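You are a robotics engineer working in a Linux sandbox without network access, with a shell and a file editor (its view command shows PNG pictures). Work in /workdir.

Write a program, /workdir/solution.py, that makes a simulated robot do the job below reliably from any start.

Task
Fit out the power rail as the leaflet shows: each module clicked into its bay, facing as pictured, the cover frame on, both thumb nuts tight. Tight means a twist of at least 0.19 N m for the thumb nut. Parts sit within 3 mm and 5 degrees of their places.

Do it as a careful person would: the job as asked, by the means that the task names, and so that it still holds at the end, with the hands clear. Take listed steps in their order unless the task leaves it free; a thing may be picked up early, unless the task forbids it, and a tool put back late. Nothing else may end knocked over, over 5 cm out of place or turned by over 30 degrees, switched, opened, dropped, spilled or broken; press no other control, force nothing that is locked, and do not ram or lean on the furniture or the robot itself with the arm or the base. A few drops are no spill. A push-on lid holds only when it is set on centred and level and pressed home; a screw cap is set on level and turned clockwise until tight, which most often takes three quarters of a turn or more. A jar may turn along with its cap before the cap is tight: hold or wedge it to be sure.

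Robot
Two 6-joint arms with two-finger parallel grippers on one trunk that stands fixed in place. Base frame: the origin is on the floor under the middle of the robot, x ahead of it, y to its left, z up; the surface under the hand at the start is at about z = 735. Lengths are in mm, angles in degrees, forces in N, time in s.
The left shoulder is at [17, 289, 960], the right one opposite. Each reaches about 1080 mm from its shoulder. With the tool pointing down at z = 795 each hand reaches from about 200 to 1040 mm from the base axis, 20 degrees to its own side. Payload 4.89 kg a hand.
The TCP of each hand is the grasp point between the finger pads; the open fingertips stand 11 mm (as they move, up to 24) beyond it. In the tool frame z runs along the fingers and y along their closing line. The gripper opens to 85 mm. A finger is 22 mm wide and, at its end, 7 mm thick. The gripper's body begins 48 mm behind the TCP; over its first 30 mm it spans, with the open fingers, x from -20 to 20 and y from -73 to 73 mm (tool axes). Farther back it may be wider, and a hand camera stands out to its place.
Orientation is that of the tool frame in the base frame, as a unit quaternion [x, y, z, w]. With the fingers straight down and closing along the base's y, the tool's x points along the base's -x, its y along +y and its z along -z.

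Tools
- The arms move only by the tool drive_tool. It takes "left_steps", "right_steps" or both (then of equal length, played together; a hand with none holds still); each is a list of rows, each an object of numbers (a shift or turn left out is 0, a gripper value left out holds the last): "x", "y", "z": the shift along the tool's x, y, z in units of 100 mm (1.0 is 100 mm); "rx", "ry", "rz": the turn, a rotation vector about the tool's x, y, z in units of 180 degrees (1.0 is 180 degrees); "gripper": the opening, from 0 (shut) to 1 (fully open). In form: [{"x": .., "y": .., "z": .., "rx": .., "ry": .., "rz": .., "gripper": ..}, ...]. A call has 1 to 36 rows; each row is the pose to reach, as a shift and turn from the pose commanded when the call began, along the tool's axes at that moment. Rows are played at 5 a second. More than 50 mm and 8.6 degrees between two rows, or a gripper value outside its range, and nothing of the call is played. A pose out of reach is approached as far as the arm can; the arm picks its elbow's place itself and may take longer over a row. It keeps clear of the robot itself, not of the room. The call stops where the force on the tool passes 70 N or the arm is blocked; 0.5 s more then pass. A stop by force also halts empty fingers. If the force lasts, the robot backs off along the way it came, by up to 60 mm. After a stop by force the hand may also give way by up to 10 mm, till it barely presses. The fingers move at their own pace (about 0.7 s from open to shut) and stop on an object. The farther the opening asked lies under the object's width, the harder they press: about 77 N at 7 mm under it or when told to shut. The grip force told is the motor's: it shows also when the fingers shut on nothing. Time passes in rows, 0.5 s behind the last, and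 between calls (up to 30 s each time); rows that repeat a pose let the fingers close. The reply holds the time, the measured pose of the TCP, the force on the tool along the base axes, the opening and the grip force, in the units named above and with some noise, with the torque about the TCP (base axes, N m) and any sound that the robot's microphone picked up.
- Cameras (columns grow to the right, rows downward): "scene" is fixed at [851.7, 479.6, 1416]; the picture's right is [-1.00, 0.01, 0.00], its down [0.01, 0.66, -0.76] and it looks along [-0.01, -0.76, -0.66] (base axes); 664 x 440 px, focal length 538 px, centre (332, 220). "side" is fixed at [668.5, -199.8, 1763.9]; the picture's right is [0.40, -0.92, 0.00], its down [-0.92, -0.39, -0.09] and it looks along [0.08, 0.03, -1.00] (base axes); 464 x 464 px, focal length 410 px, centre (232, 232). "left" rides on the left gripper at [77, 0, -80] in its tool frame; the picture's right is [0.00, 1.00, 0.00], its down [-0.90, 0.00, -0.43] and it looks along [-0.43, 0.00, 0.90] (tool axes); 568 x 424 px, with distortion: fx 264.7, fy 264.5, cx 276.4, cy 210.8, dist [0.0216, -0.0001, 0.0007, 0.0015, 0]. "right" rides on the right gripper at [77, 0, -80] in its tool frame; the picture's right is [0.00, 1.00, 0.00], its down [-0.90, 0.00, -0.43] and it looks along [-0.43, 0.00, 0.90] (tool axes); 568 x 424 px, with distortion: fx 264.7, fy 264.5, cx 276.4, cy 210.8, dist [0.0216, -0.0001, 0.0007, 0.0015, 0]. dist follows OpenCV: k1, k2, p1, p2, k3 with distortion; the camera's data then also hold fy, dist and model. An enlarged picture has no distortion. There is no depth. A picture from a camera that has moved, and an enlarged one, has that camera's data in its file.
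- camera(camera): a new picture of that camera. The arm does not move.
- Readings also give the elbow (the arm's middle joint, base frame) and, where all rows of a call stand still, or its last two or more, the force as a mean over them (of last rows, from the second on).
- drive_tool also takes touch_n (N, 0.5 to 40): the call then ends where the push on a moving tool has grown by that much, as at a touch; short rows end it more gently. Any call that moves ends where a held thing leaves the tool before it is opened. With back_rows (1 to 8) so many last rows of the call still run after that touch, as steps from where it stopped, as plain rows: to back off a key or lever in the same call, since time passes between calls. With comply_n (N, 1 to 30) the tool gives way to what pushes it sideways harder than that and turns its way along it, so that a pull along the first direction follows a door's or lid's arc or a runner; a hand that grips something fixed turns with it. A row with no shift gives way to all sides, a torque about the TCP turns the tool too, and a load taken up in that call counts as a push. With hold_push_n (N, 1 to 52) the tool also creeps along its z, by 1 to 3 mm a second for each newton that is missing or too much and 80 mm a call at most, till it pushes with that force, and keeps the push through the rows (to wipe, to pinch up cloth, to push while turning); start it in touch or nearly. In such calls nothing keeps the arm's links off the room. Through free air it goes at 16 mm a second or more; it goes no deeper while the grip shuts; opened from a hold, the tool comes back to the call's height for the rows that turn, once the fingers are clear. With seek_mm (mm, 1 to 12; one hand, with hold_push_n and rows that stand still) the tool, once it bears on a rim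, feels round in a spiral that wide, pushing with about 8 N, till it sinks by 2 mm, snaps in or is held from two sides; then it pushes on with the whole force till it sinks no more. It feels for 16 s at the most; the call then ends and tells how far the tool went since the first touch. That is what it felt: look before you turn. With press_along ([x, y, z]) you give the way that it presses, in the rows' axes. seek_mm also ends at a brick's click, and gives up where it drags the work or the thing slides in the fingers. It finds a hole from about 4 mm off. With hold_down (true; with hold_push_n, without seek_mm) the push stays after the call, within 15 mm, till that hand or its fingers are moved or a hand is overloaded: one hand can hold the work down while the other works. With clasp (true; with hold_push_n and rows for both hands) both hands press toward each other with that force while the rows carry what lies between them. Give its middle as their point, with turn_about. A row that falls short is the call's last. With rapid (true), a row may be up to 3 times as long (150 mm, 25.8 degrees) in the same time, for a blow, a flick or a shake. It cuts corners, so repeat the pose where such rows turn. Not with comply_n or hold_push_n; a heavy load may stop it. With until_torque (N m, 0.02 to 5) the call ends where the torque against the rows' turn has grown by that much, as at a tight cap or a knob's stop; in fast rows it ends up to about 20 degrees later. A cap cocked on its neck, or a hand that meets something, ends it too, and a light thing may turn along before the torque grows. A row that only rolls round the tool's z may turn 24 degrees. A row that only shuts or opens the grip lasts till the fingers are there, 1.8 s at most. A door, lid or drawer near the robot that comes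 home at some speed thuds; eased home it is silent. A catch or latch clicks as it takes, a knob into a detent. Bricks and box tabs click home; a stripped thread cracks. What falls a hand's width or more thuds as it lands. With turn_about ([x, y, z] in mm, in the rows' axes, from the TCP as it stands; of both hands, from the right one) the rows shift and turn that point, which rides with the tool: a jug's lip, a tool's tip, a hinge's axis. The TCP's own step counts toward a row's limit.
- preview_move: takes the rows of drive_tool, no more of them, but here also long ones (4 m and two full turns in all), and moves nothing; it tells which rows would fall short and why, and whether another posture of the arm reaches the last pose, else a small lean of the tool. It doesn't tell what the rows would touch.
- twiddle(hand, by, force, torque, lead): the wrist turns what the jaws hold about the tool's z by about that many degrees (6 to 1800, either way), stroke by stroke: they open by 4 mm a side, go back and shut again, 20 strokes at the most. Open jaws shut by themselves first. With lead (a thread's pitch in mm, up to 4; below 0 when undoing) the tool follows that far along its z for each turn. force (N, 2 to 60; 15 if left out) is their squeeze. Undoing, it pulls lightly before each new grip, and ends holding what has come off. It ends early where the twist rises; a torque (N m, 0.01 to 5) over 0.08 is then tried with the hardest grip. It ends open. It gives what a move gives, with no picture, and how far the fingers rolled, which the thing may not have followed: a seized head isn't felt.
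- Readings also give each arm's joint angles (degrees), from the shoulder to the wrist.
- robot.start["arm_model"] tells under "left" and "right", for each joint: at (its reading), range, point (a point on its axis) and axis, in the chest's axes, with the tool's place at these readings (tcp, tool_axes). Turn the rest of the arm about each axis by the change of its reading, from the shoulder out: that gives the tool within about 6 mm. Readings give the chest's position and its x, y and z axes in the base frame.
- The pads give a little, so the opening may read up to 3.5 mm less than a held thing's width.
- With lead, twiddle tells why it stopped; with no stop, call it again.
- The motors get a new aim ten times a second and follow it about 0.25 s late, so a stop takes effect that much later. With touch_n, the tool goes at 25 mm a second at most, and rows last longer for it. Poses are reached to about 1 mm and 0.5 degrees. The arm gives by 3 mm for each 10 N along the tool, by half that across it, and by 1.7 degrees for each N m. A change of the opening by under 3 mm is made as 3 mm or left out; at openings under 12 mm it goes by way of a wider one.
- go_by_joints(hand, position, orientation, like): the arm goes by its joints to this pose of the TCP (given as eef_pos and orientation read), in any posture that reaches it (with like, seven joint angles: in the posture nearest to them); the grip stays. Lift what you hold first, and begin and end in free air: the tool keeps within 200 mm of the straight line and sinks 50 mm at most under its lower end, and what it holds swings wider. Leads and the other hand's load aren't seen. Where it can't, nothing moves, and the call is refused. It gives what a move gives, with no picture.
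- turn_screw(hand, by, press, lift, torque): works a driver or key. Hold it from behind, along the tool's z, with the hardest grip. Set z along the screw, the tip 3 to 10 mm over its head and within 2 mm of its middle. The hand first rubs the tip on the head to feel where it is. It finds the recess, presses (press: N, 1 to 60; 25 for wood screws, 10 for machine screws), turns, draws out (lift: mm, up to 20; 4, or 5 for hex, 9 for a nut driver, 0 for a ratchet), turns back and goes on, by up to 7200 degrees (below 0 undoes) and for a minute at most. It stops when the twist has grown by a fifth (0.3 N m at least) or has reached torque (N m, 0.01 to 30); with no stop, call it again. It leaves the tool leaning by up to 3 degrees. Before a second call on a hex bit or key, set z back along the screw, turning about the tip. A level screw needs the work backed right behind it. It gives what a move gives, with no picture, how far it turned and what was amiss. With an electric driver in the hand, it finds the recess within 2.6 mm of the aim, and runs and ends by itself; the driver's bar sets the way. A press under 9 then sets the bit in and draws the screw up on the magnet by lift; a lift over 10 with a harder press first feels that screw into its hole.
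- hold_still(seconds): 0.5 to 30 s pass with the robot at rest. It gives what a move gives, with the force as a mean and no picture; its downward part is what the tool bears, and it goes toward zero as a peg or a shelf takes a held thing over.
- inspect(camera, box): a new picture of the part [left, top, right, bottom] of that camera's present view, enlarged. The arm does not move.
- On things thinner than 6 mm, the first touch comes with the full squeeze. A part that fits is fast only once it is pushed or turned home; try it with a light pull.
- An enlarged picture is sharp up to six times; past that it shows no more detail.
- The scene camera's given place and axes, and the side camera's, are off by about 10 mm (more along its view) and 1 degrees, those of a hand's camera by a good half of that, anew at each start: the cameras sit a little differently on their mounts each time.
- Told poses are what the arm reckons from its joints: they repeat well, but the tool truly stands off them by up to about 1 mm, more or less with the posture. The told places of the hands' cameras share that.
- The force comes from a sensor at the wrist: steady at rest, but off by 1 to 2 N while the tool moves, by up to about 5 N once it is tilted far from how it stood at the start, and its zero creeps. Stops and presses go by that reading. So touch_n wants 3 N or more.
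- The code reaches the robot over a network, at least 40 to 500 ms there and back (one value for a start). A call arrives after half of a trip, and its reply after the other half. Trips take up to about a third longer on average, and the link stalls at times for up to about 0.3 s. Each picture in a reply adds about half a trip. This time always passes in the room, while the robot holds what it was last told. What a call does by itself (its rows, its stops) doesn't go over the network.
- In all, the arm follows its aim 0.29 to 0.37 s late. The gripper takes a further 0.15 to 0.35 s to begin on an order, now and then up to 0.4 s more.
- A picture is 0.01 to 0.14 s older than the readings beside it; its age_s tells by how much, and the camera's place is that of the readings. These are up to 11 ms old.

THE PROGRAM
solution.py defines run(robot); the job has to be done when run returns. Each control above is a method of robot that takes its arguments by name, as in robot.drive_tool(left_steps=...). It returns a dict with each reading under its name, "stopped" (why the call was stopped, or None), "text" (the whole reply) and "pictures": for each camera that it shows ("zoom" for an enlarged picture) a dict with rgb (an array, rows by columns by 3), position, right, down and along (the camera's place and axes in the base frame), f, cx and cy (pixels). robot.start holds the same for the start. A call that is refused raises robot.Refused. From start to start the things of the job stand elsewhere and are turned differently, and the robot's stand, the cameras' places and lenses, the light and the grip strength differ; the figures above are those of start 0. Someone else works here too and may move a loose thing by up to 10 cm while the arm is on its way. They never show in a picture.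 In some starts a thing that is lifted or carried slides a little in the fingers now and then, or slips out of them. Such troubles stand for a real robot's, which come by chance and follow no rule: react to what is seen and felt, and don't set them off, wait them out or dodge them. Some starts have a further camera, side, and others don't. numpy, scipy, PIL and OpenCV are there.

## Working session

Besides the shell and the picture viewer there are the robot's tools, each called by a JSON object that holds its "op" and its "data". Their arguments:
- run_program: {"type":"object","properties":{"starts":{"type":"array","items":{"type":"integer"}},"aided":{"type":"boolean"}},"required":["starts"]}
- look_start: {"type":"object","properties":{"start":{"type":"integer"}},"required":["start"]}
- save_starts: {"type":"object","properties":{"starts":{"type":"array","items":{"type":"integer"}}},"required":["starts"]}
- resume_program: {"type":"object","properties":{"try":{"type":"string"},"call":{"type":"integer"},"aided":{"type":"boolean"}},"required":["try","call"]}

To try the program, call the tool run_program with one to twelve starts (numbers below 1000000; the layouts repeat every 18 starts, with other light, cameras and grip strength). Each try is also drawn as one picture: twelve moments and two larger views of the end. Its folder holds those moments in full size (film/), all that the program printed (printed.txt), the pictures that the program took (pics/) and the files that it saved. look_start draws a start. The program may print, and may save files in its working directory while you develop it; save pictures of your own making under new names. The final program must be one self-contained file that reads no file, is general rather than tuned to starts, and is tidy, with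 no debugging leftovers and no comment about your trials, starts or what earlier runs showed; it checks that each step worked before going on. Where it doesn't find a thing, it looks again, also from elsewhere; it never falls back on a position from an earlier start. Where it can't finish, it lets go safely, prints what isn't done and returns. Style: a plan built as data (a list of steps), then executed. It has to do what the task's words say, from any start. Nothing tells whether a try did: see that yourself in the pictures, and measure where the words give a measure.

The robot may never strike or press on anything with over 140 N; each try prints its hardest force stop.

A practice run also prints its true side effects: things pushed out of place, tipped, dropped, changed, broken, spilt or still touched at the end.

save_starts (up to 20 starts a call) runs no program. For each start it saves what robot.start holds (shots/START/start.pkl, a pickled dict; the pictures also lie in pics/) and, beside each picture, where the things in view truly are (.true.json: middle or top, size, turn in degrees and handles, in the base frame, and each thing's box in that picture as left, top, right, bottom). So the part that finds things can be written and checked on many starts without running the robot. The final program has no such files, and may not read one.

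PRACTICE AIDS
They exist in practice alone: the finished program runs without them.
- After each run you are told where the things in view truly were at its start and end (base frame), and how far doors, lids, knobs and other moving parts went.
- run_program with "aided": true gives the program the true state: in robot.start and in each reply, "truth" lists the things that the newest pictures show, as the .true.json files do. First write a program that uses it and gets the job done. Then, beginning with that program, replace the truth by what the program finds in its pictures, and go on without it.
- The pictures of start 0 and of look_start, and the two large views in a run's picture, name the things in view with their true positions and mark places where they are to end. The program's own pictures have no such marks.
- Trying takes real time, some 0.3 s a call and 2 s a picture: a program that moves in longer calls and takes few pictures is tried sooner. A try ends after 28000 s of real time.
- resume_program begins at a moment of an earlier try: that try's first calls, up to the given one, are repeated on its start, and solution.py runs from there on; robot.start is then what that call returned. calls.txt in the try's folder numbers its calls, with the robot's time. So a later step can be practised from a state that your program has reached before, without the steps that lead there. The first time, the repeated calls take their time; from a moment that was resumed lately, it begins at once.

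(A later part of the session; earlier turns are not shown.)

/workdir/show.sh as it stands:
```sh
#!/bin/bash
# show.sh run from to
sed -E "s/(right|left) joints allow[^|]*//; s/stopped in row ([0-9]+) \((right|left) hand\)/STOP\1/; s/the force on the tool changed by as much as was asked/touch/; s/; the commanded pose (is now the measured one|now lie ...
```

```bash
cd /workdir && grep -n "twiddle" t*.py runs/00*/solution.py | cut -c1-200; grep -h -i -A3 "twiddle\|rolled\|twist" runs/00[2-7]*/printed.txt | cut -c1-400 | head -30; ./show.sh 010_start5 389 545 330 | grep -v "^ " | grep -v "examine\|release ok\|'touch_n': 10" | cut -c1-220
```

```text
t4.py:19:        r=a.call('twiddle',hand=h,by=360,force=15,torque=0.25,lead=1.5); print([l for l in r['text'].split('\n') if not l.startswith(('left','chest'))],a.dt); tr(a,'right',names=('nut','power
t5.py:23:    r=a.call('twiddle',hand=h,by=90,force=15,torque=0.3,lead=1); print([l for l in r['text'].split('\n') if not l.startswith(('left','chest'))],a.dt); tr(a,'right',names=('nut','power rail'))
runs/006_start1/solution.py:81:        r=a.call('twiddle',hand=h,by=360,force=15,torque=0.25,lead=1.5); print([l for l in r['text'].split('\n') if not l.startswith(('left','chest'))],a.dt); tr(a,'righ
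runs/006_start4/solution.py:81:        r=a.call('twiddle',hand=h,by=360,force=15,torque=0.25,lead=1.5); print([l for l in r['text'].split('\n') if not l.startswith(('left','chest'))],a.dt); tr(a,'righ
runs/007_start4/solution.py:85:    r=a.call('twiddle',hand=h,by=90,force=15,torque=0.3,lead=1); print([l for l in r['text'].split('\n') if not l.startswith(('left','chest'))],a.dt); tr(a,'right',names
['time_s: 71.7', 'right_eef_pos: [922.5, -374.8, 821.0]', 'right_orientation: [-0.006, 1.0, -0.001, 0.002]', 'right_ft_force: [-0.6, -0.3, 0.9]', 'right_mean force: [-0.44, -0.26, 0.57]', 'right_moment: [0.03, -0.09, -0.01]', 'right_grip_width: 38.0', 'right_grip_force: 0.1', 'right_joint angles: [-5.9, 61.5, 0.0, 43.2, 105.0, 90.1, -6.6]', 'right_elbow: [431.9, -451.0, 1163.0]', 'fingers rolled: 
   T power rail [923.0, -215.0, 772.0] -90.0 0
   T thumb nut [923.0, -375.0, 802.0] 87.0 0
   T thumb nut [1014.0, -471.0, 751.0] 131.0 0
--
['time_s: 102.7', 'right_eef_pos: [922.4, -374.8, 820.1]', 'right_orientation: [-0.007, 1.0, -0.004, 0.003]', 'right_ft_force: [-0.4, -0.3, 0.4]', 'right_mean force: [-0.36, -0.16, 0.13]', 'right_moment: [0.04, -0.06, -0.02]', 'right_grip_width: 38.0', 'right_grip_force: 0.1', 'right_joint angles: [-5.8, 61.4, 0.0, 43.7, 105.6, 90.3, -6.6]', 'right_elbow: [431.8, -451.0, 1163.9]', 'fingers rolled:
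   T power rail [923.0, -215.0, 772.0] -90.0 0
   T thumb nut [923.0, -375.0, 801.0] 87.0 0
   T thumb nut [1014.0, -471.0, 751.0] 131.0 0
--
['time_s: 133.6', 'right_eef_pos: [923.1, -374.4, 818.9]', 'right_orientation: [-0.008, 1.0, -0.01, 0.006]', 'right_ft_force: [-0.1, -0.3, 0.2]', 'right_mean force: [-0.18, -0.64, 0.39]', 'right_moment: [0.04, -0.03, 0.0]', 'right_grip_width: 38.0', 'right_grip_force: 0.0', 'right_joint angles: [-5.6, 61.3, 0.0, 44.1, 106.3, 91.0, -6.6]', 'right_elbow: [432.1, -449.8, 1164.0]', 'fingers rolled: 36
   T power rail [923.0, -215.0, 772.0] -90.0 0
   T thumb nut [923.0, -375.0, 800.0] 86.0 0
   T thumb nut [1014.0, -471.0, 751.0] 131.0 0
--
['time_s: 72.4', 'right_eef_pos: [923.2, -425.1, 821.2]', 'right_orientation: [-0.004, 1.0, 0.003, 0.003]', 'right_ft_force: [0.1, 0.1, 0.0]', 'right_mean force: [0.14, -0.1, 0.08]', 'right_moment: [-0.01, 0.04, -0.01]', 'right_grip_width: 37.7', 'right_grip_force: 0.0', 'right_joint angles: [-9.4, 61.3, 0.0, 43.7, 105.2, 89.6, -9.9]', 'right_elbow: [428.9, -474.0, 1164.1]', 'fingers rolled: 360.0
   T power rail [923.0, -265.0, 772.0] -90.0 0
   T thumb nut [923.0, -425.0, 802.0] 165.0 0
   T thumb nut [724.0, -479.0, 743.0] -78.0 0
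--
['time_s: 102.7', 'right_eef_pos: [922.9, -425.3, 821.1]', 'right_orientation: [-0.004, 1.0, 0.007, 0.005]', 'right_ft_force: [0.2, -0.2, 0.0]', 'right_mean force: [0.21, -0.02, 0.08]', 'right_moment: [0.04, 0.04, 0.02]', 'right_grip_width: 37.7', 'right_grip_force: 0.1', 'right_joint angles: [-9.5, 61.1, 0.0, 44.2, 105.7, 89.2, -10.0]', 'right_elbow: [428.1, -475.0, 1165.9]', 'fingers rolled: 360
   T power rail [923.0, -265.0, 772.0] -90.0 0
   T thumb nut [923.0, -425.0, 801.0] 165.0 0
   T thumb nut [724.0, -479.0, 743.0] -78.0 0
--
['time_s: 134.4', 'right_eef_pos: [923.3, -425.0, 820.6]', 'right_orientation: [-0.003, 1.0, 0.005, 0.006]', 'right_ft_force: [0.2, -0.3, -0.2]', 'right_mean force: [0.44, -0.24, -0.03]', 'right_moment: [0.05, 0.04, 0.01]', 'right_grip_width: 37.7', 'right_grip_force: 0.0', 'right_joint angles: [-9.5, 61.0, 0.0, 44.4, 106.1, 89.2, -9.9]', 'right_elbow: [428.1, -474.1, 1166.0]', 'fingers rolled: 36
   T power rail [923.0, -265.0, 772.0] -90.0 0
   T thumb nut [923.0, -425.0, 800.0] 165.0 0
   T thumb nut [724.0, -479.0, 743.0] -78.0 0
--
[389 927s] standing -0.6 sh 0.95 green at [838.2 -33.8 774.5] err [ 0.2 -0.8 0.5] yaw 89.8/90.0 tilt 0.6/0
[389 927s] ===== put on the cover frame
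[397 952s] track frame at [1033.5 -165.3 750.1] err [-0.5 -0.3 0.1] yaw 90.2/-90.0 tilt 0.1/0 sh 0.94
[403 967s] take frame right lean 23 cost 1.2 w 32.8/32.5 j [ -3. 72. 39. 133. 89. -2.]
[404 969s] r {} -> [1020.7, -324.9, 840.0] F [-1.3, 0, 0.8] M [-0.01, -0.12, 0.01] w 0.0 STOP4: the held thing left the tool | stopped in row 4 (right hand): the held thing left the tool
[420 998s] survey 
[428 1032s] track frame at [1034.3 -165.8 749.9] err [ 0.3 -0.8 -0.1] yaw 89.9/-90.0 tilt 0.1/0 sh 0.94
[434 1046s] take frame right lean 22 cost 1.2 w 32.8/32.5 j [ -2. 72. 39. 133. 89. -2.]
[436 1049s] check_hold frame at [1035.8 -165.9 823.6] err [ 1.8 0.1 -0.4] yaw 89.7/-90.0 tilt 0.5/0 sh 0.96 w 32.8
[438 1053s] check_hold frame at [ 698.9 -184.8 821.5] err [ 0.9 0.2 -0.5] yaw 90.4/-90.0 tilt 0.2/0 sh 0.99 w 32.8
[440 1061s] r {'touch_n': 4} -> [686.2, -343.4, 762.9] F [-0.5, -0.3, 0.3] M [-0.15, -0.14, 0.04] w 32.8 STOP23: touch | stopped in row 23 (right hand): the force on the tool changed by as much as was asked
[448 1083s] track frame at [ 699.8 -183.6 742. ] err [-0.2 0.4 0. ] yaw 89.8/-90.0 tilt 0.1/0 sh 0.97
[454 1098s] take frame right lean 0 cost 0 w 58.0/58 j [ 15. 46. 85. 131. 90. 105.]
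[456 1100s] check_hold frame at [ 700. -183.5 820.8] err [ 0. -0.5 -0.2] yaw 90.0/-90.0 tilt 0.3/0 sh 0.97 w 58.0
[458 1104s] check_hold frame at [ 836.3 -154.6 822.5] err [ 0.3 -0.6 -0.5] yaw 89.5/-91.0 tilt 0.5/1 sh 0.88 w 58.0
[458 1104s] track rail at [ 836.8 -153.9 772.4] err [-0.2 0.1 0.4] yaw 89.7/90.0 tilt 0.6/0 sh 0.84
[460 1108s] r {'touch_n': 6} -> [837.1, -78.1, 828.1] F [-0.2, 0, -2.1] M [0.06, -0.05, 0.0] w 58.0 
[464 1113s] check_hold frame at [ 836.5 -153.4 813.1] err [-0.5 -0.4 0.1] yaw 89.5/-91.0 tilt 0.6/1 sh 0.87 w 58.0
[464 1113s] track rail at [ 837. -154.5 772.5] err [-0. -0.5 0.5] yaw 89.7/90.0 tilt 0.6/0 sh 0.96
[468 1124s] r {'touch_n': 4} -> [837.7, -79, 798.7] F [-0.2, -0.3, -1.7] M [0.12, -0.04, 0.0] w 58.0 STOP15: touch | stopped in row 15 (right hand): the force on the tool changed by as much as was asked
[471 1128s] standing 0.0 sh 0.89 frame at [ 836.9 -154.4 782.5] err [-0.1 -0.4 0.5] yaw 89.7/-91.0 tilt 0.6/0
[471 1128s] ===== tighten the first thumb nut
[477 1145s] track nut at [ 897.7 -382.5 750.9] err [-0.3 -0.5 -0.1] yaw -30.4/165.0 tilt 0.0/0 sh 0.88
[483 1160s] take nut right lean 0 cost 0 w 24.8/25 j [ -6. 60. 54. 114. 90. 24.]
[485 1162s] check_hold nut at [ 898.4 -383.1 822.2] err [ 1.4 -1.1 -0.8] yaw -30.3/165.0 tilt 2.3/0 sh 0.90 w 24.8
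[487 1168s] check_hold nut at [ 835.9 -314.5 824.3] err [-0.1 1.5 -0.7] yaw 89.3/-76.0 tilt 0.7/2 sh 0.89 w 24.4
[487 1168s] track rail at [ 837.2 -153.5 772.5] err [0.2 0.5 0.5] yaw 89.4/90.0 tilt 0.6/0 sh 0.78
[489 1173s] r {'touch_n': 6} -> [834.7, -314.7, 834.2] F [0, -0.3, -1.5] M [0.04, -0.01, 0.0] w 24.4 
[493 1178s] check_hold nut at [ 834.9 -314.6 815.2] err [ 0.9 0.4 -0.8] yaw 89.3/-76.0 tilt 1.1/2 sh 0.86 w 24.4
[493 1178s] track rail at [ 837.9 -153.8 772.6] err [0.9 0.2 0.6] yaw 89.2/90.0 tilt 0.5/0 sh 0.76
[497 1187s] r {'touch_n': 4} -> [835.4, -314.5, 820.6] F [2.2, 0.8, -2.6] M [0.15, 0.11, -0.02] w 24.4 STOP7: touch | stopped in row 7 (right hand): the force on the tool changed by as much as was asked
[501 1197s] r {'touch_n': 8} -> [835, -313.9, 821.4] F [0.3, -0.6, -1.0] M [0.06, 0.03, 0.01] w 37.2 
[506 1208s] r {'until_torque': 0.12} -> [835.7, -313.6, 821.1] F [-0.2, -0.1, 1.4] M [0.04, -0.1, -0.03] w 24.8 
[507 1211s] r {'until_torque': 0.12} -> [835.4, -313.9, 819.9] F [-0.5, -0.9, -1.4] M [0.11, -0.09, -0.01] w 30.4 STOP7: the held thing left the tool | stopped in row 7 (right hand): the held thing left the tool
[512 1222s] r {'seconds': 0.5} -> [835.5, -313.6, 821.8] F [0, 0.7, -1.2] M [-0.1, 0.02, -0.01] w 25.6 
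[513 1230s] r {'until_torque': 0.28} -> [835.5, -313.7, 821.6] F [-0.6, -0.3, -1.2] M [0.01, -0.12, 0.02] w 25.6 
[514 1239s] r {'until_torque': 0.28} -> [835.4, -313.8, 821.5] F [-0.3, -0.1, -1.6] M [-0.01, -0.05, 0.01] w 25.6 
[515 1242s] r {'until_torque': 0.28} -> [835.4, -313.8, 821.5] F [0, -0.5, -1.3] M [0.05, -0.03, 0.0] w 25.6 
[516 1243s] r {'seconds': 0.5} -> [835.4, -313.8, 821.5] F [0, -0.1, -1.3] M [-0.01, -0.02, 0.0] w 25.6 
[535 1280s] survey 
```

```bash
cd /workdir && ls && wc -l src/* && cat build.sh && cat src/a_geom.py src/b_shapes.py
```

```text
allk19.sh
base.py
build.sh
core.py
dev.py
dev_log.py
dev_probe.py
dev_run.py
devv.py
errs9.pkl
fit1.py
fit2.py
k1.py
k10.py
k11.py
k12.py
k13.py
k14.py
k15.py
k16.py
k17.py
k18.py
k19.py
k2.py
k20.py
k21.py
k22.py
k23.py
k24.py
k25.py
k26.py
k27.py
k28.py
k3.py
k4.py
k5.py
k6.py
k7.py
k8.py
k9.py
m0.npy
m1.npy
mont.py
pics
runs
shots
show.sh
solution.py
src
start0
t1.py
t2.py
t3.py
t4.py
t5.py
t6.py
truth.py
v
  132 src/a_geom.py
  143 src/b_shapes.py
  194 src/c_vision.py
  180 src/d_arm.py
  139 src/e_cell.py
  291 src/f_find.py
  123 src/g_plan.py
  341 src/h_job.py
 1543 total
#!/bin/bash
# build.sh [tail files...] : core.py = all of src, solution.py = core + tails
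cd /workdir; cat src/[a-z]_*.py > core.py; cat core.py "$@" > solution.py
"""Fit out the power rail: six modules, the cover frame and two thumb nuts.

The hand cameras find every part by matching its edges to a model.  Grasps and paths are chosen with a model of
the arms and the desk, and each step is checked by sight and by feel before the next one begins.
Lengths are in mm, angles in degrees, poses are 4 x 4 matrices in the base frame.
"""
import contextlib
import functools
import itertools
import math
from collections import Counter, namedtuple

import cv2
import numpy as np
from numpy.linalg import inv, norm
from scipy.optimize import least_squares
from scipy.spatial.transform import Rotation

TABLE = 735.0
BOARD = TABLE + 8
UP = np.array([0.0, 0.0, 1.0])


class Retry(Exception):
    """An attempt has failed, but the step may be tried again."""


# ---------------------------------------------------------------- geometry

def pose(x=0.0, y=0.0, z=0.0, rx=0.0, ry=0.0, rz=0.0):
    """A pose from a shift and a rotation vector."""
    matrix = np.eye(4)
    matrix[:3, :3] = cv2.Rodrigues(np.radians([rx, ry, rz], dtype=float))[0]
    matrix[:3, 3] = x, y, z
    return matrix


def from_axes(x, z, origin):
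    matrix = np.eye(4)
    matrix[:3] = np.column_stack([x, np.cross(z, x), z, origin])
    return matrix


def shifted(place, by):
    """The pose moved along the base axes."""
    return pose(*by) @ place


def turn_of(place):
    """The rotation vector of a pose."""
    return np.degrees(Rotation.from_matrix(place[:3, :3]).as_rotvec())


def yaw_of(place):
    return np.degrees(np.arctan2(place[1, 0], place[0, 0]))


def tilt_of(place):
    return np.degrees(np.arccos(np.clip(place[2, 2], -1, 1)))


def apart(a, b):
    """Distance and angle between two poses."""
    return norm(a[:3, 3] - b[:3, 3]), norm(turn_of(inv(a) @ b))


def between(a, b, share):
    """The pose that share of the way from one to another."""
    step = inv(a) @ b
    return a @ pose(*step[:3, 3] * share, *turn_of(step) * share)


def levelled(place):
    """The pose tipped about its origin till the steepest of its axes is plumb."""
    steepest = place[:3, abs(place[2, :3]).argmax()]
    axis = np.cross(steepest * np.sign(steepest[2]), UP)
    tipped = pose(0, 0, 0, *unit(axis) * np.degrees(np.arcsin(min(1, norm(axis))))) @ place
    tipped[:3, 3] = place[:3, 3]
    return tipped


def carry(place, points):
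    """Points given in a pose's axes, in the axes that the pose is given in."""
    return np.asarray(points, float) @ place[:3, :3].T + place[:3, 3]


def unit(vectors):
    return vectors / (norm(vectors, axis=-1, keepdims=True) + 1e-12)


def box(x, y, z):
    """A box as the map of the cube [-1, 1]^3 onto it; each argument is a range or half a centred one."""
    low, high = np.array([sorted(r) if np.ndim(r) else (-r, r) for r in (x, y, z)], float).T
    matrix = np.diag([*(high - low) / 2, 1.0])
    matrix[:3, 3] = (high + low) / 2
    return matrix


def grown(boxes, by):
    """The boxes with each face moved outward."""
    boxes = np.array(boxes).reshape(-1, 4, 4)
    boxes[:, :3, :3] *= 1 + by / norm(boxes[:, :3, :3], axis=1, keepdims=True)
    return boxes


def lowest(boxes):
    return (boxes[:, 2, 3] - abs(boxes[:, 2, :3]).sum(1)).min()


def clearance(ours, theirs, enough=25.0):
    """The least gap between two sets of boxes, by their separating axes; no more than `enough`."""
    half = norm(theirs[:, :3, :3], axis=1)
    offset = ours[:, None, :3, 3] - theirs[None, :, :3, 3]
    local = np.einsum("nmi,mij->nmj", offset, theirs[:, :3, :3] / half[:, None])
    rough = norm(np.maximum(abs(local) - half, 0), axis=2) - norm(ours[:, :3, :3], axis=(1, 2))[:, None]
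    i, j = np.nonzero(rough < enough)
    if not len(i):
        return enough
    a, b = ours[i, :3, :3].swapaxes(1, 2), theirs[j, :3, :3].swapaxes(1, 2)
    axes = unit(np.concatenate([a, b, np.cross(a[:, :, None], b[:, None]).reshape(-1, 9, 3) + 1e-6], axis=1))
    reach = abs(axes @ np.concatenate([a, b], axis=1).swapaxes(1, 2)).sum(2)
    return min(enough, (abs(axes @ offset[i, j, :, None])[..., 0] - reach).max(1).min())


def hidden(points, eye, boxes):
    """Which of the points lie behind one of the boxes, seen from the eye."""
    into = inv(boxes)
    start = into[:, :3, :3] @ eye + into[:, :3, 3]
    ray = np.einsum("mij,nj->nmi", into[:, :3, :3], points - eye) + 1e-12
    near, far = (-1 - start) / ray, (1 - start) / ray
    enter, leave = np.minimum(near, far).max(2), np.maximum(near, far).min(2)
    return ((enter < leave) & (leave > 0) & (enter < 1)).any(1)


# ---------------------------------------------------------------- models of the things

def edge(a, b, faces=(UP, UP), contour=False, radius=0.0, shade=0, spacing=5.0):
    """Points along an edge: each has its place, the edge's way, the two faces' normals and the edge's kind.

    A contour edge lies between faces of one colour, so it shows only where one of them is turned away.  A rounded
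    one is given by its axis and its radius.  Shade tells whether it is lighter (1) or darker (-1) to its left."""
    a, b = np.array(a, float), np.array(b, float)
    count = max(1, round(norm(b - a) / spacing))
    rest = [unit(b - a), *faces, (contour, radius, shade)]
    return np.array([[a + (b - a) * (i + 1) / (count + 1), *rest] for i in range(count)], float)


def rim(corners, z, face=UP, outward=1, **how):
    """The edges of a level polygon whose corners run anticlockwise."""
    corners = np.column_stack([corners, [z] * len(corners)])
    sides = zip(corners, np.roll(corners, -1, axis=0))
    return np.concatenate([edge(a, b, (face, outward * unit(np.cross(b - a, UP))), **how) for a, b in sides])


def prism(corners, low, high, outward=1, **how):
    """All edges of an upright prism, or with outward = -1 of such a hole."""
    corners = np.array(corners, float)
    ways = unit(np.roll(corners, -1, axis=0) - corners)
    normals = outward * np.column_stack([ways[:, 1], -ways[:, 0], 0 * ways[:, 0]])
    upright = dict(how, contour=how.get("contour") or len(corners) > 4)
    posts = [edge([*c, low], [*c, high], (normals[i - 1], normals[i]), **upright) for i, c in enumerate(corners)]
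    return np.concatenate([rim(corners, high, UP, outward, **how), rim(corners, low, -UP, outward, **how), *posts])


def oblong(length, width, x=0.0, y=0.0):
    return np.array([(-1, -1), (1, -1), (1, 1), (-1, 1)]) * (length / 2, width / 2) + (x, y)


def disc(radius, x=0.0, y=0.0, sides=32):
    turns = np.arange(sides) * 2 * np.pi / sides
    return radius * np.column_stack([np.cos(turns), np.sin(turns)]) + (x, y)


def placed(place, edges):
    moved = edges.copy()
    moved[:, :4] = edges[:, :4] @ place[:3, :3].T
    moved[:, 0] += place[:3, 3]
    return moved


def fingertip(opening):
    """How far the fingertips stand beyond the TCP."""
    return np.interp(opening, (26, 44, 60, 85), (24, 22, 19, 11))


def pinch(places, width, bites):
    """Grasps round the y axes of the places, from all sides.

    A bite tells how far the fingertips go past the place, how far they stand to one side, and what that costs."""
    return [Grasp(place @ pose(ry=turn) @ pose(x=aside, z=deep - fingertip(width)), width, cost)
            for place in places for turn in np.arange(0, 360, 7.5) for deep, aside, cost in bites]


def either_way(*places):
    return [place @ pose(rz=turn) for place in places for turn in (0, 180)]


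Grasp = namedtuple("Grasp", "pose width cost")


class Shape:
    """A thing's model about its middle: solid boxes, visible edges, the outline of its top face and that face's
    height, and the ways to grasp it."""

    def __init__(self, solids, edges, outline, top, grasps=()):
        self.solids = np.reshape(solids, (-1, 4, 4))
        self.edges, self.outline, self.top = np.concatenate(edges), np.concatenate(outline), top
        self.grasps = grasps


BAYS = 48.0 * (np.arange(6) - 2.5)
STUDS = (-160.0, 160.0)
STUD_TOP = 42.0
RED_MARK = [(x, -29, z) for x in (-167, -162, -157) for z in (0, 4, 8)]
SHALLOW = ((3, 0, 0.5), (3, 5, 1), (3, -5, 1))
MODULE_BITES = ((8, 0, 0), (-3, 0, 0.2), (-7, 0, 1.5))
MODULE_GRASPS = (pinch(either_way(pose(), pose(rz=90)), 44, MODULE_BITES)
                 + pinch(either_way(pose(rx=90), pose(rx=-90)), 38, MODULE_BITES)
                 + pinch(either_way(pose(rz=45), pose(rz=135)), 61, ((8, 0, 3),)))


def module_shape(shade=0, *prints):
    body = prism(oblong(40.9, 40.9), -17.45, 17.45, contour=True, radius=1.5, spacing=3)
    marks = [rim(corners, 19, outward=0, shade=shade, spacing=3) for corners in prints]
    return Shape([box(22, 22, 19)], [body, *marks], [rim(oblong(43.4, 43.4), 0, spacing=2)], 19, MODULE_GRASPS)


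BLOCK = module_shape()
STRIPED = module_shape(1, oblong(26.6, 3.35, y=-17.8))
OUTLET = module_shape(-1, disc(3.25, y=-8.55, sides=12), *(oblong(2.3, 7.9, x, 5.85) for x in (-6.35, 6.35)))
NUT = Shape([pose(rz=turn) @ box(12.5, 5.2, (-3, 8)) for turn in range(0, 180, 45)] + [box(5.6, 5.6, (-8, -3))],
            [prism(disc(12.35), -3, 8, spacing=3, contour=True), prism(disc(8, sides=20), -8, -3, contour=True),
             rim(disc(3.2, sides=12), 8, outward=0), rim(disc(3.2, sides=12), -8, -UP, outward=0)],
            [rim(disc(12.35), 0)], 8,
            pinch([pose(z=2.5, rz=turn) for turn in range(0, 360, 30)], 25, ((6.5, 0, 0), *SHALLOW)))
FRAME = Shape([box(176, (s * 23.5, s * 29), 7) for s in (-1, 1)] + [box((s * 143.5, s * 176), 29, 7) for s in (-1, 1)],
              [prism(oblong(352, 58), -7, 7, contour=True), prism(oblong(287, 47), -7, 7, -1, contour=True)]
              + [rim(disc(3.75, x, sides=12), z, z / 7 * UP, outward=0) for x in STUDS for z in (-7, 7)],
              [rim(oblong(352, 58), 0), rim(oblong(287, 47), 0)], 7,
              pinch([turn @ pose(x=-75) for turn in either_way(pose())], 58, ((4.5, 0, 0),))
              + pinch(either_way(*(pose(x, y, rz=90) for x in (-159.75, 159.75) for y in (-5, 0, 5))), 32.5,
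                      ((3, 0, 1), (0.5, 0, 1.2), (-2, 0, 1.5), (-4.5, 0, 2.5))))
RAIL = Shape([box(180, 42, (-16, -8)), box(176, 29, (-8, -4))]
             + [box(176, (s * 22.6, s * 29), (-4, 16)) for s in (-1, 1)]
             + [box((s * 142.6, s * 176), 29, (-4, 16)) for s in (-1, 1)]
             + [box((x + 22.6, x + 25.4), 29, (-4, 16)) for x in BAYS[:-1]]
             + [box((x - 3, x + 3), 3, (16, STUD_TOP)) for x in STUDS],
             [prism(oblong(360, 84), -16, -8, contour=True), rim(oblong(352, 58), 16)]
             + [rim(oblong(45.1, 45.1, x), 16) for x in BAYS] + [rim(oblong(30, 12, x), -3.5, shade=-1) for x in BAYS],
             [rim(oblong(352, 58), 0, spacing=12)] + [rim(oblong(45.1, 45.1, x), 0) for x in BAYS], 16,
             pinch(either_way(pose(z=4)), 58, ((8, 0, 0), *SHALLOW))
             + pinch(either_way(pose(z=8, rz=90)), 3, ((4, 0, 4),)))
MAT = Shape([box(170, 260, 4)], [prism(oblong(340, 520), -4, 4, contour=True, spacing=10)],
            [rim(oblong(340, 520), 0, spacing=10)], 4)
SHAPES = dict(white=OUTLET, red=STRIPED, blue=STRIPED, yellow=STRIPED, green=STRIPED,
              nut=NUT, frame=FRAME, rail=RAIL, mat=MAT)

# The desk's axes: x runs from its front edge to the leaflet, y from the side wall to the neighbouring kit.
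DESK_EDGES = [edge((*a, z), (*b, z), spacing=spacing) for a, b, z, spacing in (
    ((0, 40), (0, 1000), TABLE, 10), ((40, 0), (600, 0), TABLE, 10),
    ((0, 33), (31, 33), TABLE, 3), ((31, 0), (31, 33), TABLE, 3),
    ((157, 715), (490, 715), TABLE + 4, 10), ((157, 715), (157, 1100), TABLE + 4, 10))]
DESK = Shape([], DESK_EDGES, [*DESK_EDGES, placed(pose(327, 430), MAT.outline)], TABLE)
FURNITURE = np.array([
    box((0, 800), (0, 1700), (TABLE - 60, TABLE)),                       # desk top
    box((0, 800), (-200, 6), (0, 2000)),                                 # side wall
    box((-1200, 37), (-200, 39), (0, 2000)),                             # corner post and partition
    pose(x=495, z=TABLE, ry=36) @ box((0, 150), (190, 1400), (0, 335)),  # leaflets
    box((140, 600), (716, 1700), (TABLE, TABLE + 36)),                   # the kit, rising to the left
    box((140, 245), (730, 1700), (TABLE, TABLE + 51)),
    box((140, 600), (800, 1700), (TABLE, TABLE + 67)),
    box((380, 600), (910, 1700), (TABLE, TABLE + 195))])
WORK_AREA = ((0, 500), (0, 720))
CRUISE = TABLE + 78
CLUTTER = box(*WORK_AREA, (TABLE, CRUISE - 8))
```

```bash
cd /workdir && cat src/c_vision.py src/d_arm.py
```

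```text
# ---------------------------------------------------------------- vision

def told_camera(picture):
    along = unit(np.asarray(picture["along"], float))
    return from_axes(unit(np.cross(picture["down"], along)), along, picture["position"])


class View:
    """A picture freed of lens distortion, with its camera and the parts of the hand that block it."""

    def __init__(self, picture, hand=None):
        self.hand = hand
        self.told = told_camera(picture)
        if hand:
            self.told[:3, 3] += hand.tool[:3, 3] - (self.told @ inv(hand.mount))[:3, 3]
        self.blinds = hand.tool @ grown(finger_boxes(hand.width), 0.5) if hand else ()
        self.lens = np.array([[picture["f"], 0, picture["cx"] - 0.5],
                              [0, picture.get("fy", picture["f"]), picture["cy"] - 0.5], [0, 0, 1]])
        image, self.border = np.asarray(picture["rgb"], np.float32), 4
        if picture.get("dist") is not None:
            maps = cv2.initUndistortRectifyMap(self.lens, np.asarray(picture["dist"], float), None, self.lens,
                                               image.shape[1::-1], cv2.CV_32FC1)
            image = cv2.remap(image, *maps, cv2.INTER_CUBIC, borderMode=cv2.BORDER_REPLICATE)
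            self.border += max(0, -maps[0].min())
        self.image = cv2.GaussianBlur(image, (0, 0), 0.7)
        self.noise = 0.5 + float(np.percentile(norm(self.image[:, 2:] - self.image[:, :-2], axis=2), 35))

    @property
    def camera(self):
        return self.told @ self.hand.mount_error if self.hand else self.told

    def project(self, points):
        rays = carry(inv(self.camera), points) @ self.lens.T
        return rays[..., :2] / np.maximum(rays[..., 2:], 1e-3)

    def sees(self, points, boxes=()):
        pixels = self.project(points)
        seen = ((pixels > self.border) & (pixels < np.array(self.image.shape[1::-1]) - 1 - self.border)).all(1)
        boxes = np.array([*self.blinds, *boxes])
        if len(boxes) and seen.any():
            seen[seen] = ~hidden(points[seen], self.camera[:3, 3], boxes)
        return seen

    def sample(self, pixels):
        return cv2.remap(self.image, np.float32(np.atleast_3d(pixels.T).T), None, cv2.INTER_LINEAR,
                         borderMode=cv2.BORDER_REPLICATE)

    def colours(self, points):
        return self.sample(self.project(points)).reshape(-1, 3)

    def facing(self, edges, boxes):
        """Those of the edge points that should show in this picture."""
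        sight = unit(self.camera[:3, 3] - edges[:, 0])
        front = np.einsum("nkj,nj->nk", edges[:, 2:4], sight)
        shows = (front.max(1) > 0) & ((front.min(1) <= 0) | (edges[:, 4, 0] == 0))
        across = unit(np.cross(sight, edges[:, 1]))
        outward = np.sign(np.einsum("nkj,nj->n", edges[:, 2:4], across))
        edges = edges.copy()
        edges[:, 0] += across * (outward * edges[:, 4, 1])[:, None]
        edges = edges[shows & (abs((sight * edges[:, 1]).sum(1)) < 0.95)]
        return edges[self.sees(edges[:, 0], boxes)]

    def find_edges(self, edges, reach):
        """For each edge point: the way across it, how far along that the picture has it, and a pixel's size."""
        rays = edges[:, 0] - self.camera[:3, 3]
        across = unit(np.cross(rays, edges[:, 1]))
        pixel = norm(rays, axis=1) / self.lens[0, 0]
        middle = self.project(edges[:, 0])
        step = self.project(edges[:, 0] + across * pixel[:, None]) - middle
        along = unit(self.project(edges[:, 0] + edges[:, 1]) - middle)
        width = max(2.0, reach / np.median(pixel))
        offsets = np.arange(-int(2 * width) - 3, int(2 * width) + 4) / 2
        line = middle[:, None] + offsets[:, None] * step[:, None]
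        before, here, after = (self.sample(line + side * along[:, None]) for side in (-1.5, 0, 1.5))
        profile = (before + here + after) / 3
        rise = profile[:, 4:] - profile[:, :-4]
        slope = norm(rise, axis=2) * (rise.sum(2) * edges[:, 4, 2:] <= 0)
        askew = norm(after - before, axis=2)[:, 3:-3]
        left, peak, right = slope[:, :-2], slope[:, 1:-1], slope[:, 2:]
        valid = (peak >= left) & (peak > right) & (peak > 2 * self.noise) & (peak > askew)
        merit = valid * np.sqrt(peak) * np.exp(-(offsets[3:-3] / width) ** 2)
        best = np.arange(len(edges)), merit.argmax(1)
        nudge = (right - left)[best] / (4 * (2 * peak - left - right)[best] + 1e-6)
        return across, np.where(valid[best], (offsets[3:-3][best[1]] + nudge) * pixel, np.nan), pixel

    def flatten(self, grid, boxes):
        """The picture laid on a level grid, and which of its cells are in sight."""
        coarse = grid[::4, ::4]
        seen = self.sees(coarse.reshape(-1, 3), boxes).reshape(coarse.shape[:2]).astype(np.uint8)
        seen = cv2.resize(cv2.erode(seen, np.ones((3, 3))), grid.shape[1::-1], interpolation=cv2.INTER_NEAREST)
        return cv2.GaussianBlur(self.sample(self.project(grid)), (0, 0), 0.7), seen

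    def edge_field(self, grid, boxes):
        """Direction and strength of the picture's edges on a level grid, as doubled-angle complex numbers."""
        flat, seen = self.flatten(grid, boxes)
        slope = cv2.Sobel(flat, cv2.CV_32F, 1, 0, scale=0.25) + 1j * cv2.Sobel(flat, cv2.CV_32F, 0, 1, scale=0.25)
        field = (slope * slope).sum(2)
        return seen * field / (abs(field) + (3 * self.noise) ** 2)


def level_grid(origin, area, step, margin=0):
    xs, ys = (np.arange(low - margin * step, high + margin * step, step) for low, high in area)
    return carry(origin, np.stack([*np.meshgrid(xs, ys), np.zeros((len(ys), len(xs)))], axis=2))


def peaks(scores):
    """The cells of the highest local maxima, the best first."""
    cells = map(tuple, np.argwhere(scores == cv2.dilate(scores, np.ones((9, 9)))))
    return sorted(cells, key=lambda cell: -scores[cell])[:20]


def scan(views, outline, origin, area, step, yaws, others=(), blur=0.7):
    """Level poses at the origin's height where the views show the outline, as (score, pose), the best first."""
    margin = int(norm(outline[:, 0, :2], axis=1).max() / step) + 2
    inner = (slice(margin, -margin),) * 2
    grid = level_grid(origin, area, step, margin)
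    field = sum(view.edge_field(grid, others) for view in views) / len(views)
    parts = [cv2.GaussianBlur(np.float32(part), (0, 0), blur) for part in (field.real, field.imag)]
    scores = []
    for yaw in yaws:
        turned = placed(pose(rz=yaw), outline)
        cells = tuple(np.rint(turned[:, 0, 1::-1] / step).astype(int).T + margin)
        kernel = np.zeros((2 * margin + 1,) * 2, complex)
        np.add.at(kernel, cells, -(turned[:, 1, 0] + 1j * turned[:, 1, 1]) ** 2 / len(outline))
        scores.append(sum(cv2.filter2D(p, -1, np.float32(k)) for p, k in zip(parts, (kernel.real, kernel.imag)))[inner])
    best, which = np.max(scores, axis=0), np.argmax(scores, axis=0)
    return [(best[cell], pose(*grid[inner][cell], rz=yaw_of(origin) + yaws[which[cell]])) for cell in peaks(best)]


def yellowness(colours):
    warm = colours[..., :2].min(-1)
    return (warm - colours[..., 2]) / (warm + 12)


def brass_spots(view, origin, area, others):
    """Places at the origin's height where a nut-sized patch is more yellow than all round it, as (score, pose)."""
    grid = level_grid(origin, area, 2.0)
    flat, seen = view.flatten(grid, others)
    middle = cv2.GaussianBlur(yellowness(flat), (0, 0), 2.5)
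    scores = seen * (middle - cv2.morphologyEx(middle, cv2.MORPH_OPEN, np.ones((19, 19))))
    return [(scores[cell], pose(*grid[cell])) for cell in peaks(scores)]


def fit(views, shape, place, slack, reach, others=(), joint=None, hand=None):
    """Move a model's pose till its edges lie on those of the pictures; gives the pose and the share that match.

    `slack` is how far it may be off along and about the axes of the pose `joint`, or else along the base's axes and
    about its middle.  With a hand, the mount of that hand's camera is corrected too."""
    slack = np.array([*slack, *([4, 4, 4, 0.6, 0.6, 0.6] if hand else [])], float)
    gone = np.zeros(len(slack))
    share = 0.0
    for width in np.geomspace(reach, 1.0, 3 + int(reach / 1.5)).tolist() + [1.0]:
        pivot = pose(*place[:3, 3]) if joint is None else joint
        boxes = [*others, *(place @ grown(shape.solids, -0.8))]
        rows, misses, sizes = [], [], []
        for view in views:
            shown = view.facing(placed(place, shape.edges), boxes)
            if len(shown):
                across, miss, pixel = view.find_edges(shown, width)
                row = levers(pivot, shown[:, 0], across)
                if hand:
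                    row = np.hstack([row, -levers(view.camera, shown[:, 0], across) * (view.hand is hand)])
                rows.append(row), misses.append(miss), sizes.append(pixel)
        if sum(map(len, rows)) < 12:
            return place, 0.0
        rows, misses, sizes = map(np.concatenate, (rows, misses, sizes))
        found = ~np.isnan(misses)
        spread = np.hypot(sizes, 0.5)
        share = np.mean(found & (abs(np.nan_to_num(misses)) < spread))
        rows, misses, spread = rows[found], misses[found], spread[found]
        change = np.zeros(len(slack))
        for _ in range(6):
            weight = 1 / (spread ** 2 * (1 + ((misses - rows @ change) / (0.4 * np.maximum(spread, width))) ** 2) ** 2)
            normal = (rows.T * weight) @ rows + np.diag(slack ** -2)
            change = np.linalg.solve(normal, (rows.T * weight) @ misses - gone / slack ** 2)
        gone += change
        place = pivot @ pose(*change[:6]) @ inv(pivot) @ place
        if hand:
            hand.mount_error = hand.mount_error @ pose(*change[6:])
    return place, share


def best_fit(views, shape, guesses, *how):
    """The best of the fits from several guesses; the first guess is given a little start."""
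    fits = [fit(views, shape, guess, *how) for guess in guesses]
    return fits[np.argmax([share + 0.03 * (i == 0) for i, (_, share) in enumerate(fits)])]


def levers(pivot, points, ways):
    """How far the points move along their ways for each mm and degree that they move along and about a pose."""
    moments = np.radians(np.cross(points - pivot[:3, 3], ways))
    return np.hstack([ways @ pivot[:3, :3], moments @ pivot[:3, :3]])


# ---------------------------------------------------------------- the arms

UPPER_ARM, FOREARM, SIDESTEP, WRIST, TOOL = 425.0, 392.2, 133.3, 100.0, 242.0
JOINT_RANGE = np.array([(-165, 165), (-90, 108), (10, 160), (-60, 268), (12, 165), (-171, 171)])
FOREARM_BOXES = np.array([box(60, 60, 60), box(45, 42, (0, FOREARM)), box(42, 57, (FOREARM - 42, FOREARM + 42))])
KNUCKLE_BOX = box((-62, 60), 48, 48)
WRIST_BOX = box(46, 46, (-62, 90))
HAND_BOXES = np.array([box(40, 44, (-160, -93)), box((-59, -28), 21, (-124, -80)), box((36, 108), 28, (-134, -62))])
DOWN = pose(ry=180)


@functools.lru_cache(maxsize=None)
def finger_boxes(opening):
    tip, half = fingertip(opening), opening / 2
    parts = ((11, 0, 7.5, 38, 0), (9, 0, 13.5, 42, 6), (18, -2, 34, 62, 40))
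    fingers = [box(x, (s * (half + inner), s * (half + outer)), (tip - start, tip - end))
               for x, inner, outer, start, end in parts for s in (-1, 1)]
    return np.array([*fingers, box(20, 64 + opening / 8, (-92, -46))])


class Hand:
    """One arm with its gripper and camera: its model, its latest readings and its moves."""

    def __init__(self, name, link):
        self.name, self.link = name, link
        self.side = 1 if name == "right" else -1
        start = link.robot.start
        self.base = np.add(start["chest position"], start["arm_model"][name]["point"][0])
        self.mount = inv(self.tool) @ told_camera(start["pictures"][name])
        self.mount_error = np.eye(4)
        self.calibrated = False
        self.held, self.hold, self.span = None, np.eye(4), 0.0

    def read(self, what):
        return np.array(self.link.readings[f"{self.name}_{what}"], float)

    @property
    def tool(self):
        return pose(*self.read("eef_pos"), *Rotation.from_quat(self.read("orientation")).as_rotvec(degrees=True))

    @property
    def width(self):
        return round(float(self.read("grip_width")))

    @property
    def joints(self):
        return np.delete(self.read("joint angles"), 2)

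    @property
    def load(self):
        return self.tool @ self.hold @ self.held.shape.solids if self.held else ()

    def solve(self, tool):
        """The joint angles for a pose of the tool, elbow up; None if it is out of reach."""
        x, z = tool[:3, 0], tool[:3, 2]
        wrist = tool[:3, 3] - TOOL * z - self.base
        radius = math.hypot(*wrist[:2])
        if radius < 2 * SIDESTEP:
            return None
        heading = math.atan2(wrist[1], wrist[0]) - self.side * math.asin(SIDESTEP / radius)
        out = np.array([math.cos(heading), math.sin(heading), 0])
        sideways = np.array([-out[1], out[0], 0])
        slope = math.atan2(z @ out, -z[2])
        knuckle = math.cos(slope) * out + math.sin(slope) * UP
        ahead, above = (wrist - WRIST * knuckle) @ out, wrist[2] - WRIST * knuckle[2]
        bend = (ahead ** 2 + above ** 2 - UPPER_ARM ** 2 - FOREARM ** 2) / (2 * UPPER_ARM * FOREARM)
        if abs(bend) > 1:
            return None
        elbow = math.acos(bend)
        shoulder = math.atan2(ahead, above) - math.atan2(FOREARM * math.sin(elbow), UPPER_ARM + FOREARM * bend)
        roll = math.atan2(knuckle @ tool[:3, 1], -knuckle @ x)
        joints = np.degrees([self.side * heading, shoulder, elbow, shoulder + elbow + slope,
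                             math.acos(self.side * z @ sideways), self.side * roll])
        return joints if ((joints > JOINT_RANGE[:, 0]) & (joints < JOINT_RANGE[:, 1])).all() else None

    def links(self, joints):
        """The poses of the forearm, the wrist's two joints and the tool."""
        swing, shoulder, elbow, pitch, lean, roll = joints
        upper = pose(*self.base, rz=self.side * swing) @ pose(ry=shoulder)
        fore = upper @ pose(z=UPPER_ARM, ry=elbow)
        knuckle = fore @ pose(y=self.side * SIDESTEP, z=FOREARM, ry=-pitch)
        wrist = knuckle @ pose(x=WRIST, rx=self.side * (90 - lean)) @ DOWN
        return fore, knuckle, wrist, wrist @ pose(z=TOOL, rz=self.side * roll)

    def boxes(self, joints, opening, load=None):
        """Boxes round the arm, the hand and the solids that it carries (given in the tool's axes)."""
        fore, knuckle, wrist, tool = self.links(joints)
        arm = [*fore @ FOREARM_BOXES, knuckle @ KNUCKLE_BOX, wrist @ WRIST_BOX]
        carried = () if load is None else tool @ load
        return np.array([*arm, *(tool @ HAND_BOXES), *(tool @ finger_boxes(opening)), *carried])

    def drive(self, poses, opening=None, **options):
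        """Play the poses as rows, in as few calls as may be; gives the last reply."""
        poses = list(poses)
        while True:
            back = inv(self.tool)
            rows = []
            while poses and len(rows) < 36 and norm(turn_of(back @ poses[0])) < 170:
                step = back @ poses.pop(0)
                rows.append(row(step[:3, 3], turn_of(step), opening))
            reply = self.play(rows, **options)
            if not poses or reply["stopped"]:
                return reply

    def play(self, rows, **options):
        return self.link.call("drive_tool", **{f"{self.name}_steps": rows}, **options)

    def straight(self, goal, pace=30.0, opening=None, **options):
        """Move on a straight line, `pace` mm a row."""
        start = self.tool
        count = int(max(np.divide(apart(start, goal), (pace, 6)))) + 1
        return self.drive([between(start, goal, min(1, i / count)) for i in range(1, count + 3)], opening, **options)

    def settle(self, goal, within=0.4):
        for _ in range(3):
            distance, angle = apart(self.tool, goal)
            if distance < within and angle < within / 2:
                break
            self.straight(goal)

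    def grip(self, opening):
        """Shut or open the fingers; gives the opening that they reach."""
        self.play([row(opening=opening)] * 4)
        return float(self.read("grip_width"))

    def press(self, force, **options):
        """Push straight down with a force."""
        return self.play([row()] * 12, hold_push_n=force, press_along=(-self.tool[2, :3]).tolist(), **options)

    def rise(self):
        """Lift the fingers and what they hold over everything on the desk."""
        tool = self.tool
        goal = above(tool, np.array([*tool @ finger_boxes(self.width), *self.load]))
        if goal[2, 3] > tool[2, 3] + 2 and self.straight(goal, pace=20)["stopped"]:
            raise Retry(f"the {self.name} hand was stopped as it rose")

    def look(self, at=None, zoom=2.0):
        """A picture from the hand's camera; enlarged round a point, if one is given."""
        if at is None:
            return View(self.link.call("camera", camera=self.name)["pictures"][self.name], self)
        whole = self.link.robot.start["pictures"][self.name]
        size = np.array(whole["rgb"].shape[1::-1])
        ray = carry(inv(self.tool @ self.mount @ self.mount_error), at)
        middle = whole["f"] * ray[:2] / ray[2] + (whole["cx"], whole["cy"])
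        corner = np.clip(middle - size / zoom / 2, 0, size - size / zoom)
        frame = [int(v) for v in (*corner, *(corner + size / zoom))]
        return View(self.link.call("inspect", camera=self.name, box=frame)["pictures"]["zoom"], self)


def above(tool, boxes):
    """The tool's pose raised along its pads' faces till the boxes are over everything on the desk."""
    way = UP - tool[2, 1] * tool[:3, 1]
    return shifted(tool, way / way[2] * (CRUISE + 2 - lowest(boxes)))


def row(shift=(0, 0, 0), turn=(0, 0, 0), opening=None):
    values = dict(zip(("x", "y", "z", "rx", "ry", "rz"), (*np.divide(shift, 100), *np.divide(turn, 180))))
    if opening is not None:
        values["gripper"] = min(1.0, opening / 85)
    return {key: float(value) for key, value in values.items()}


class Link:
    """Calls the robot and keeps its latest readings."""

    def __init__(self, robot):
        self.robot, self.readings = robot, robot.start
        self.clicks = 0

    def call(self, control, **arguments):
        try:
            reply = getattr(self.robot, control)(**arguments)
        except self.robot.Refused as refusal:
            raise Retry(f"{control} was refused: {refusal}") from refusal
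        if "left_eef_pos" in reply:
            self.readings = reply
        self.clicks += "snap" in str(reply.get("heard"))
        return reply
```

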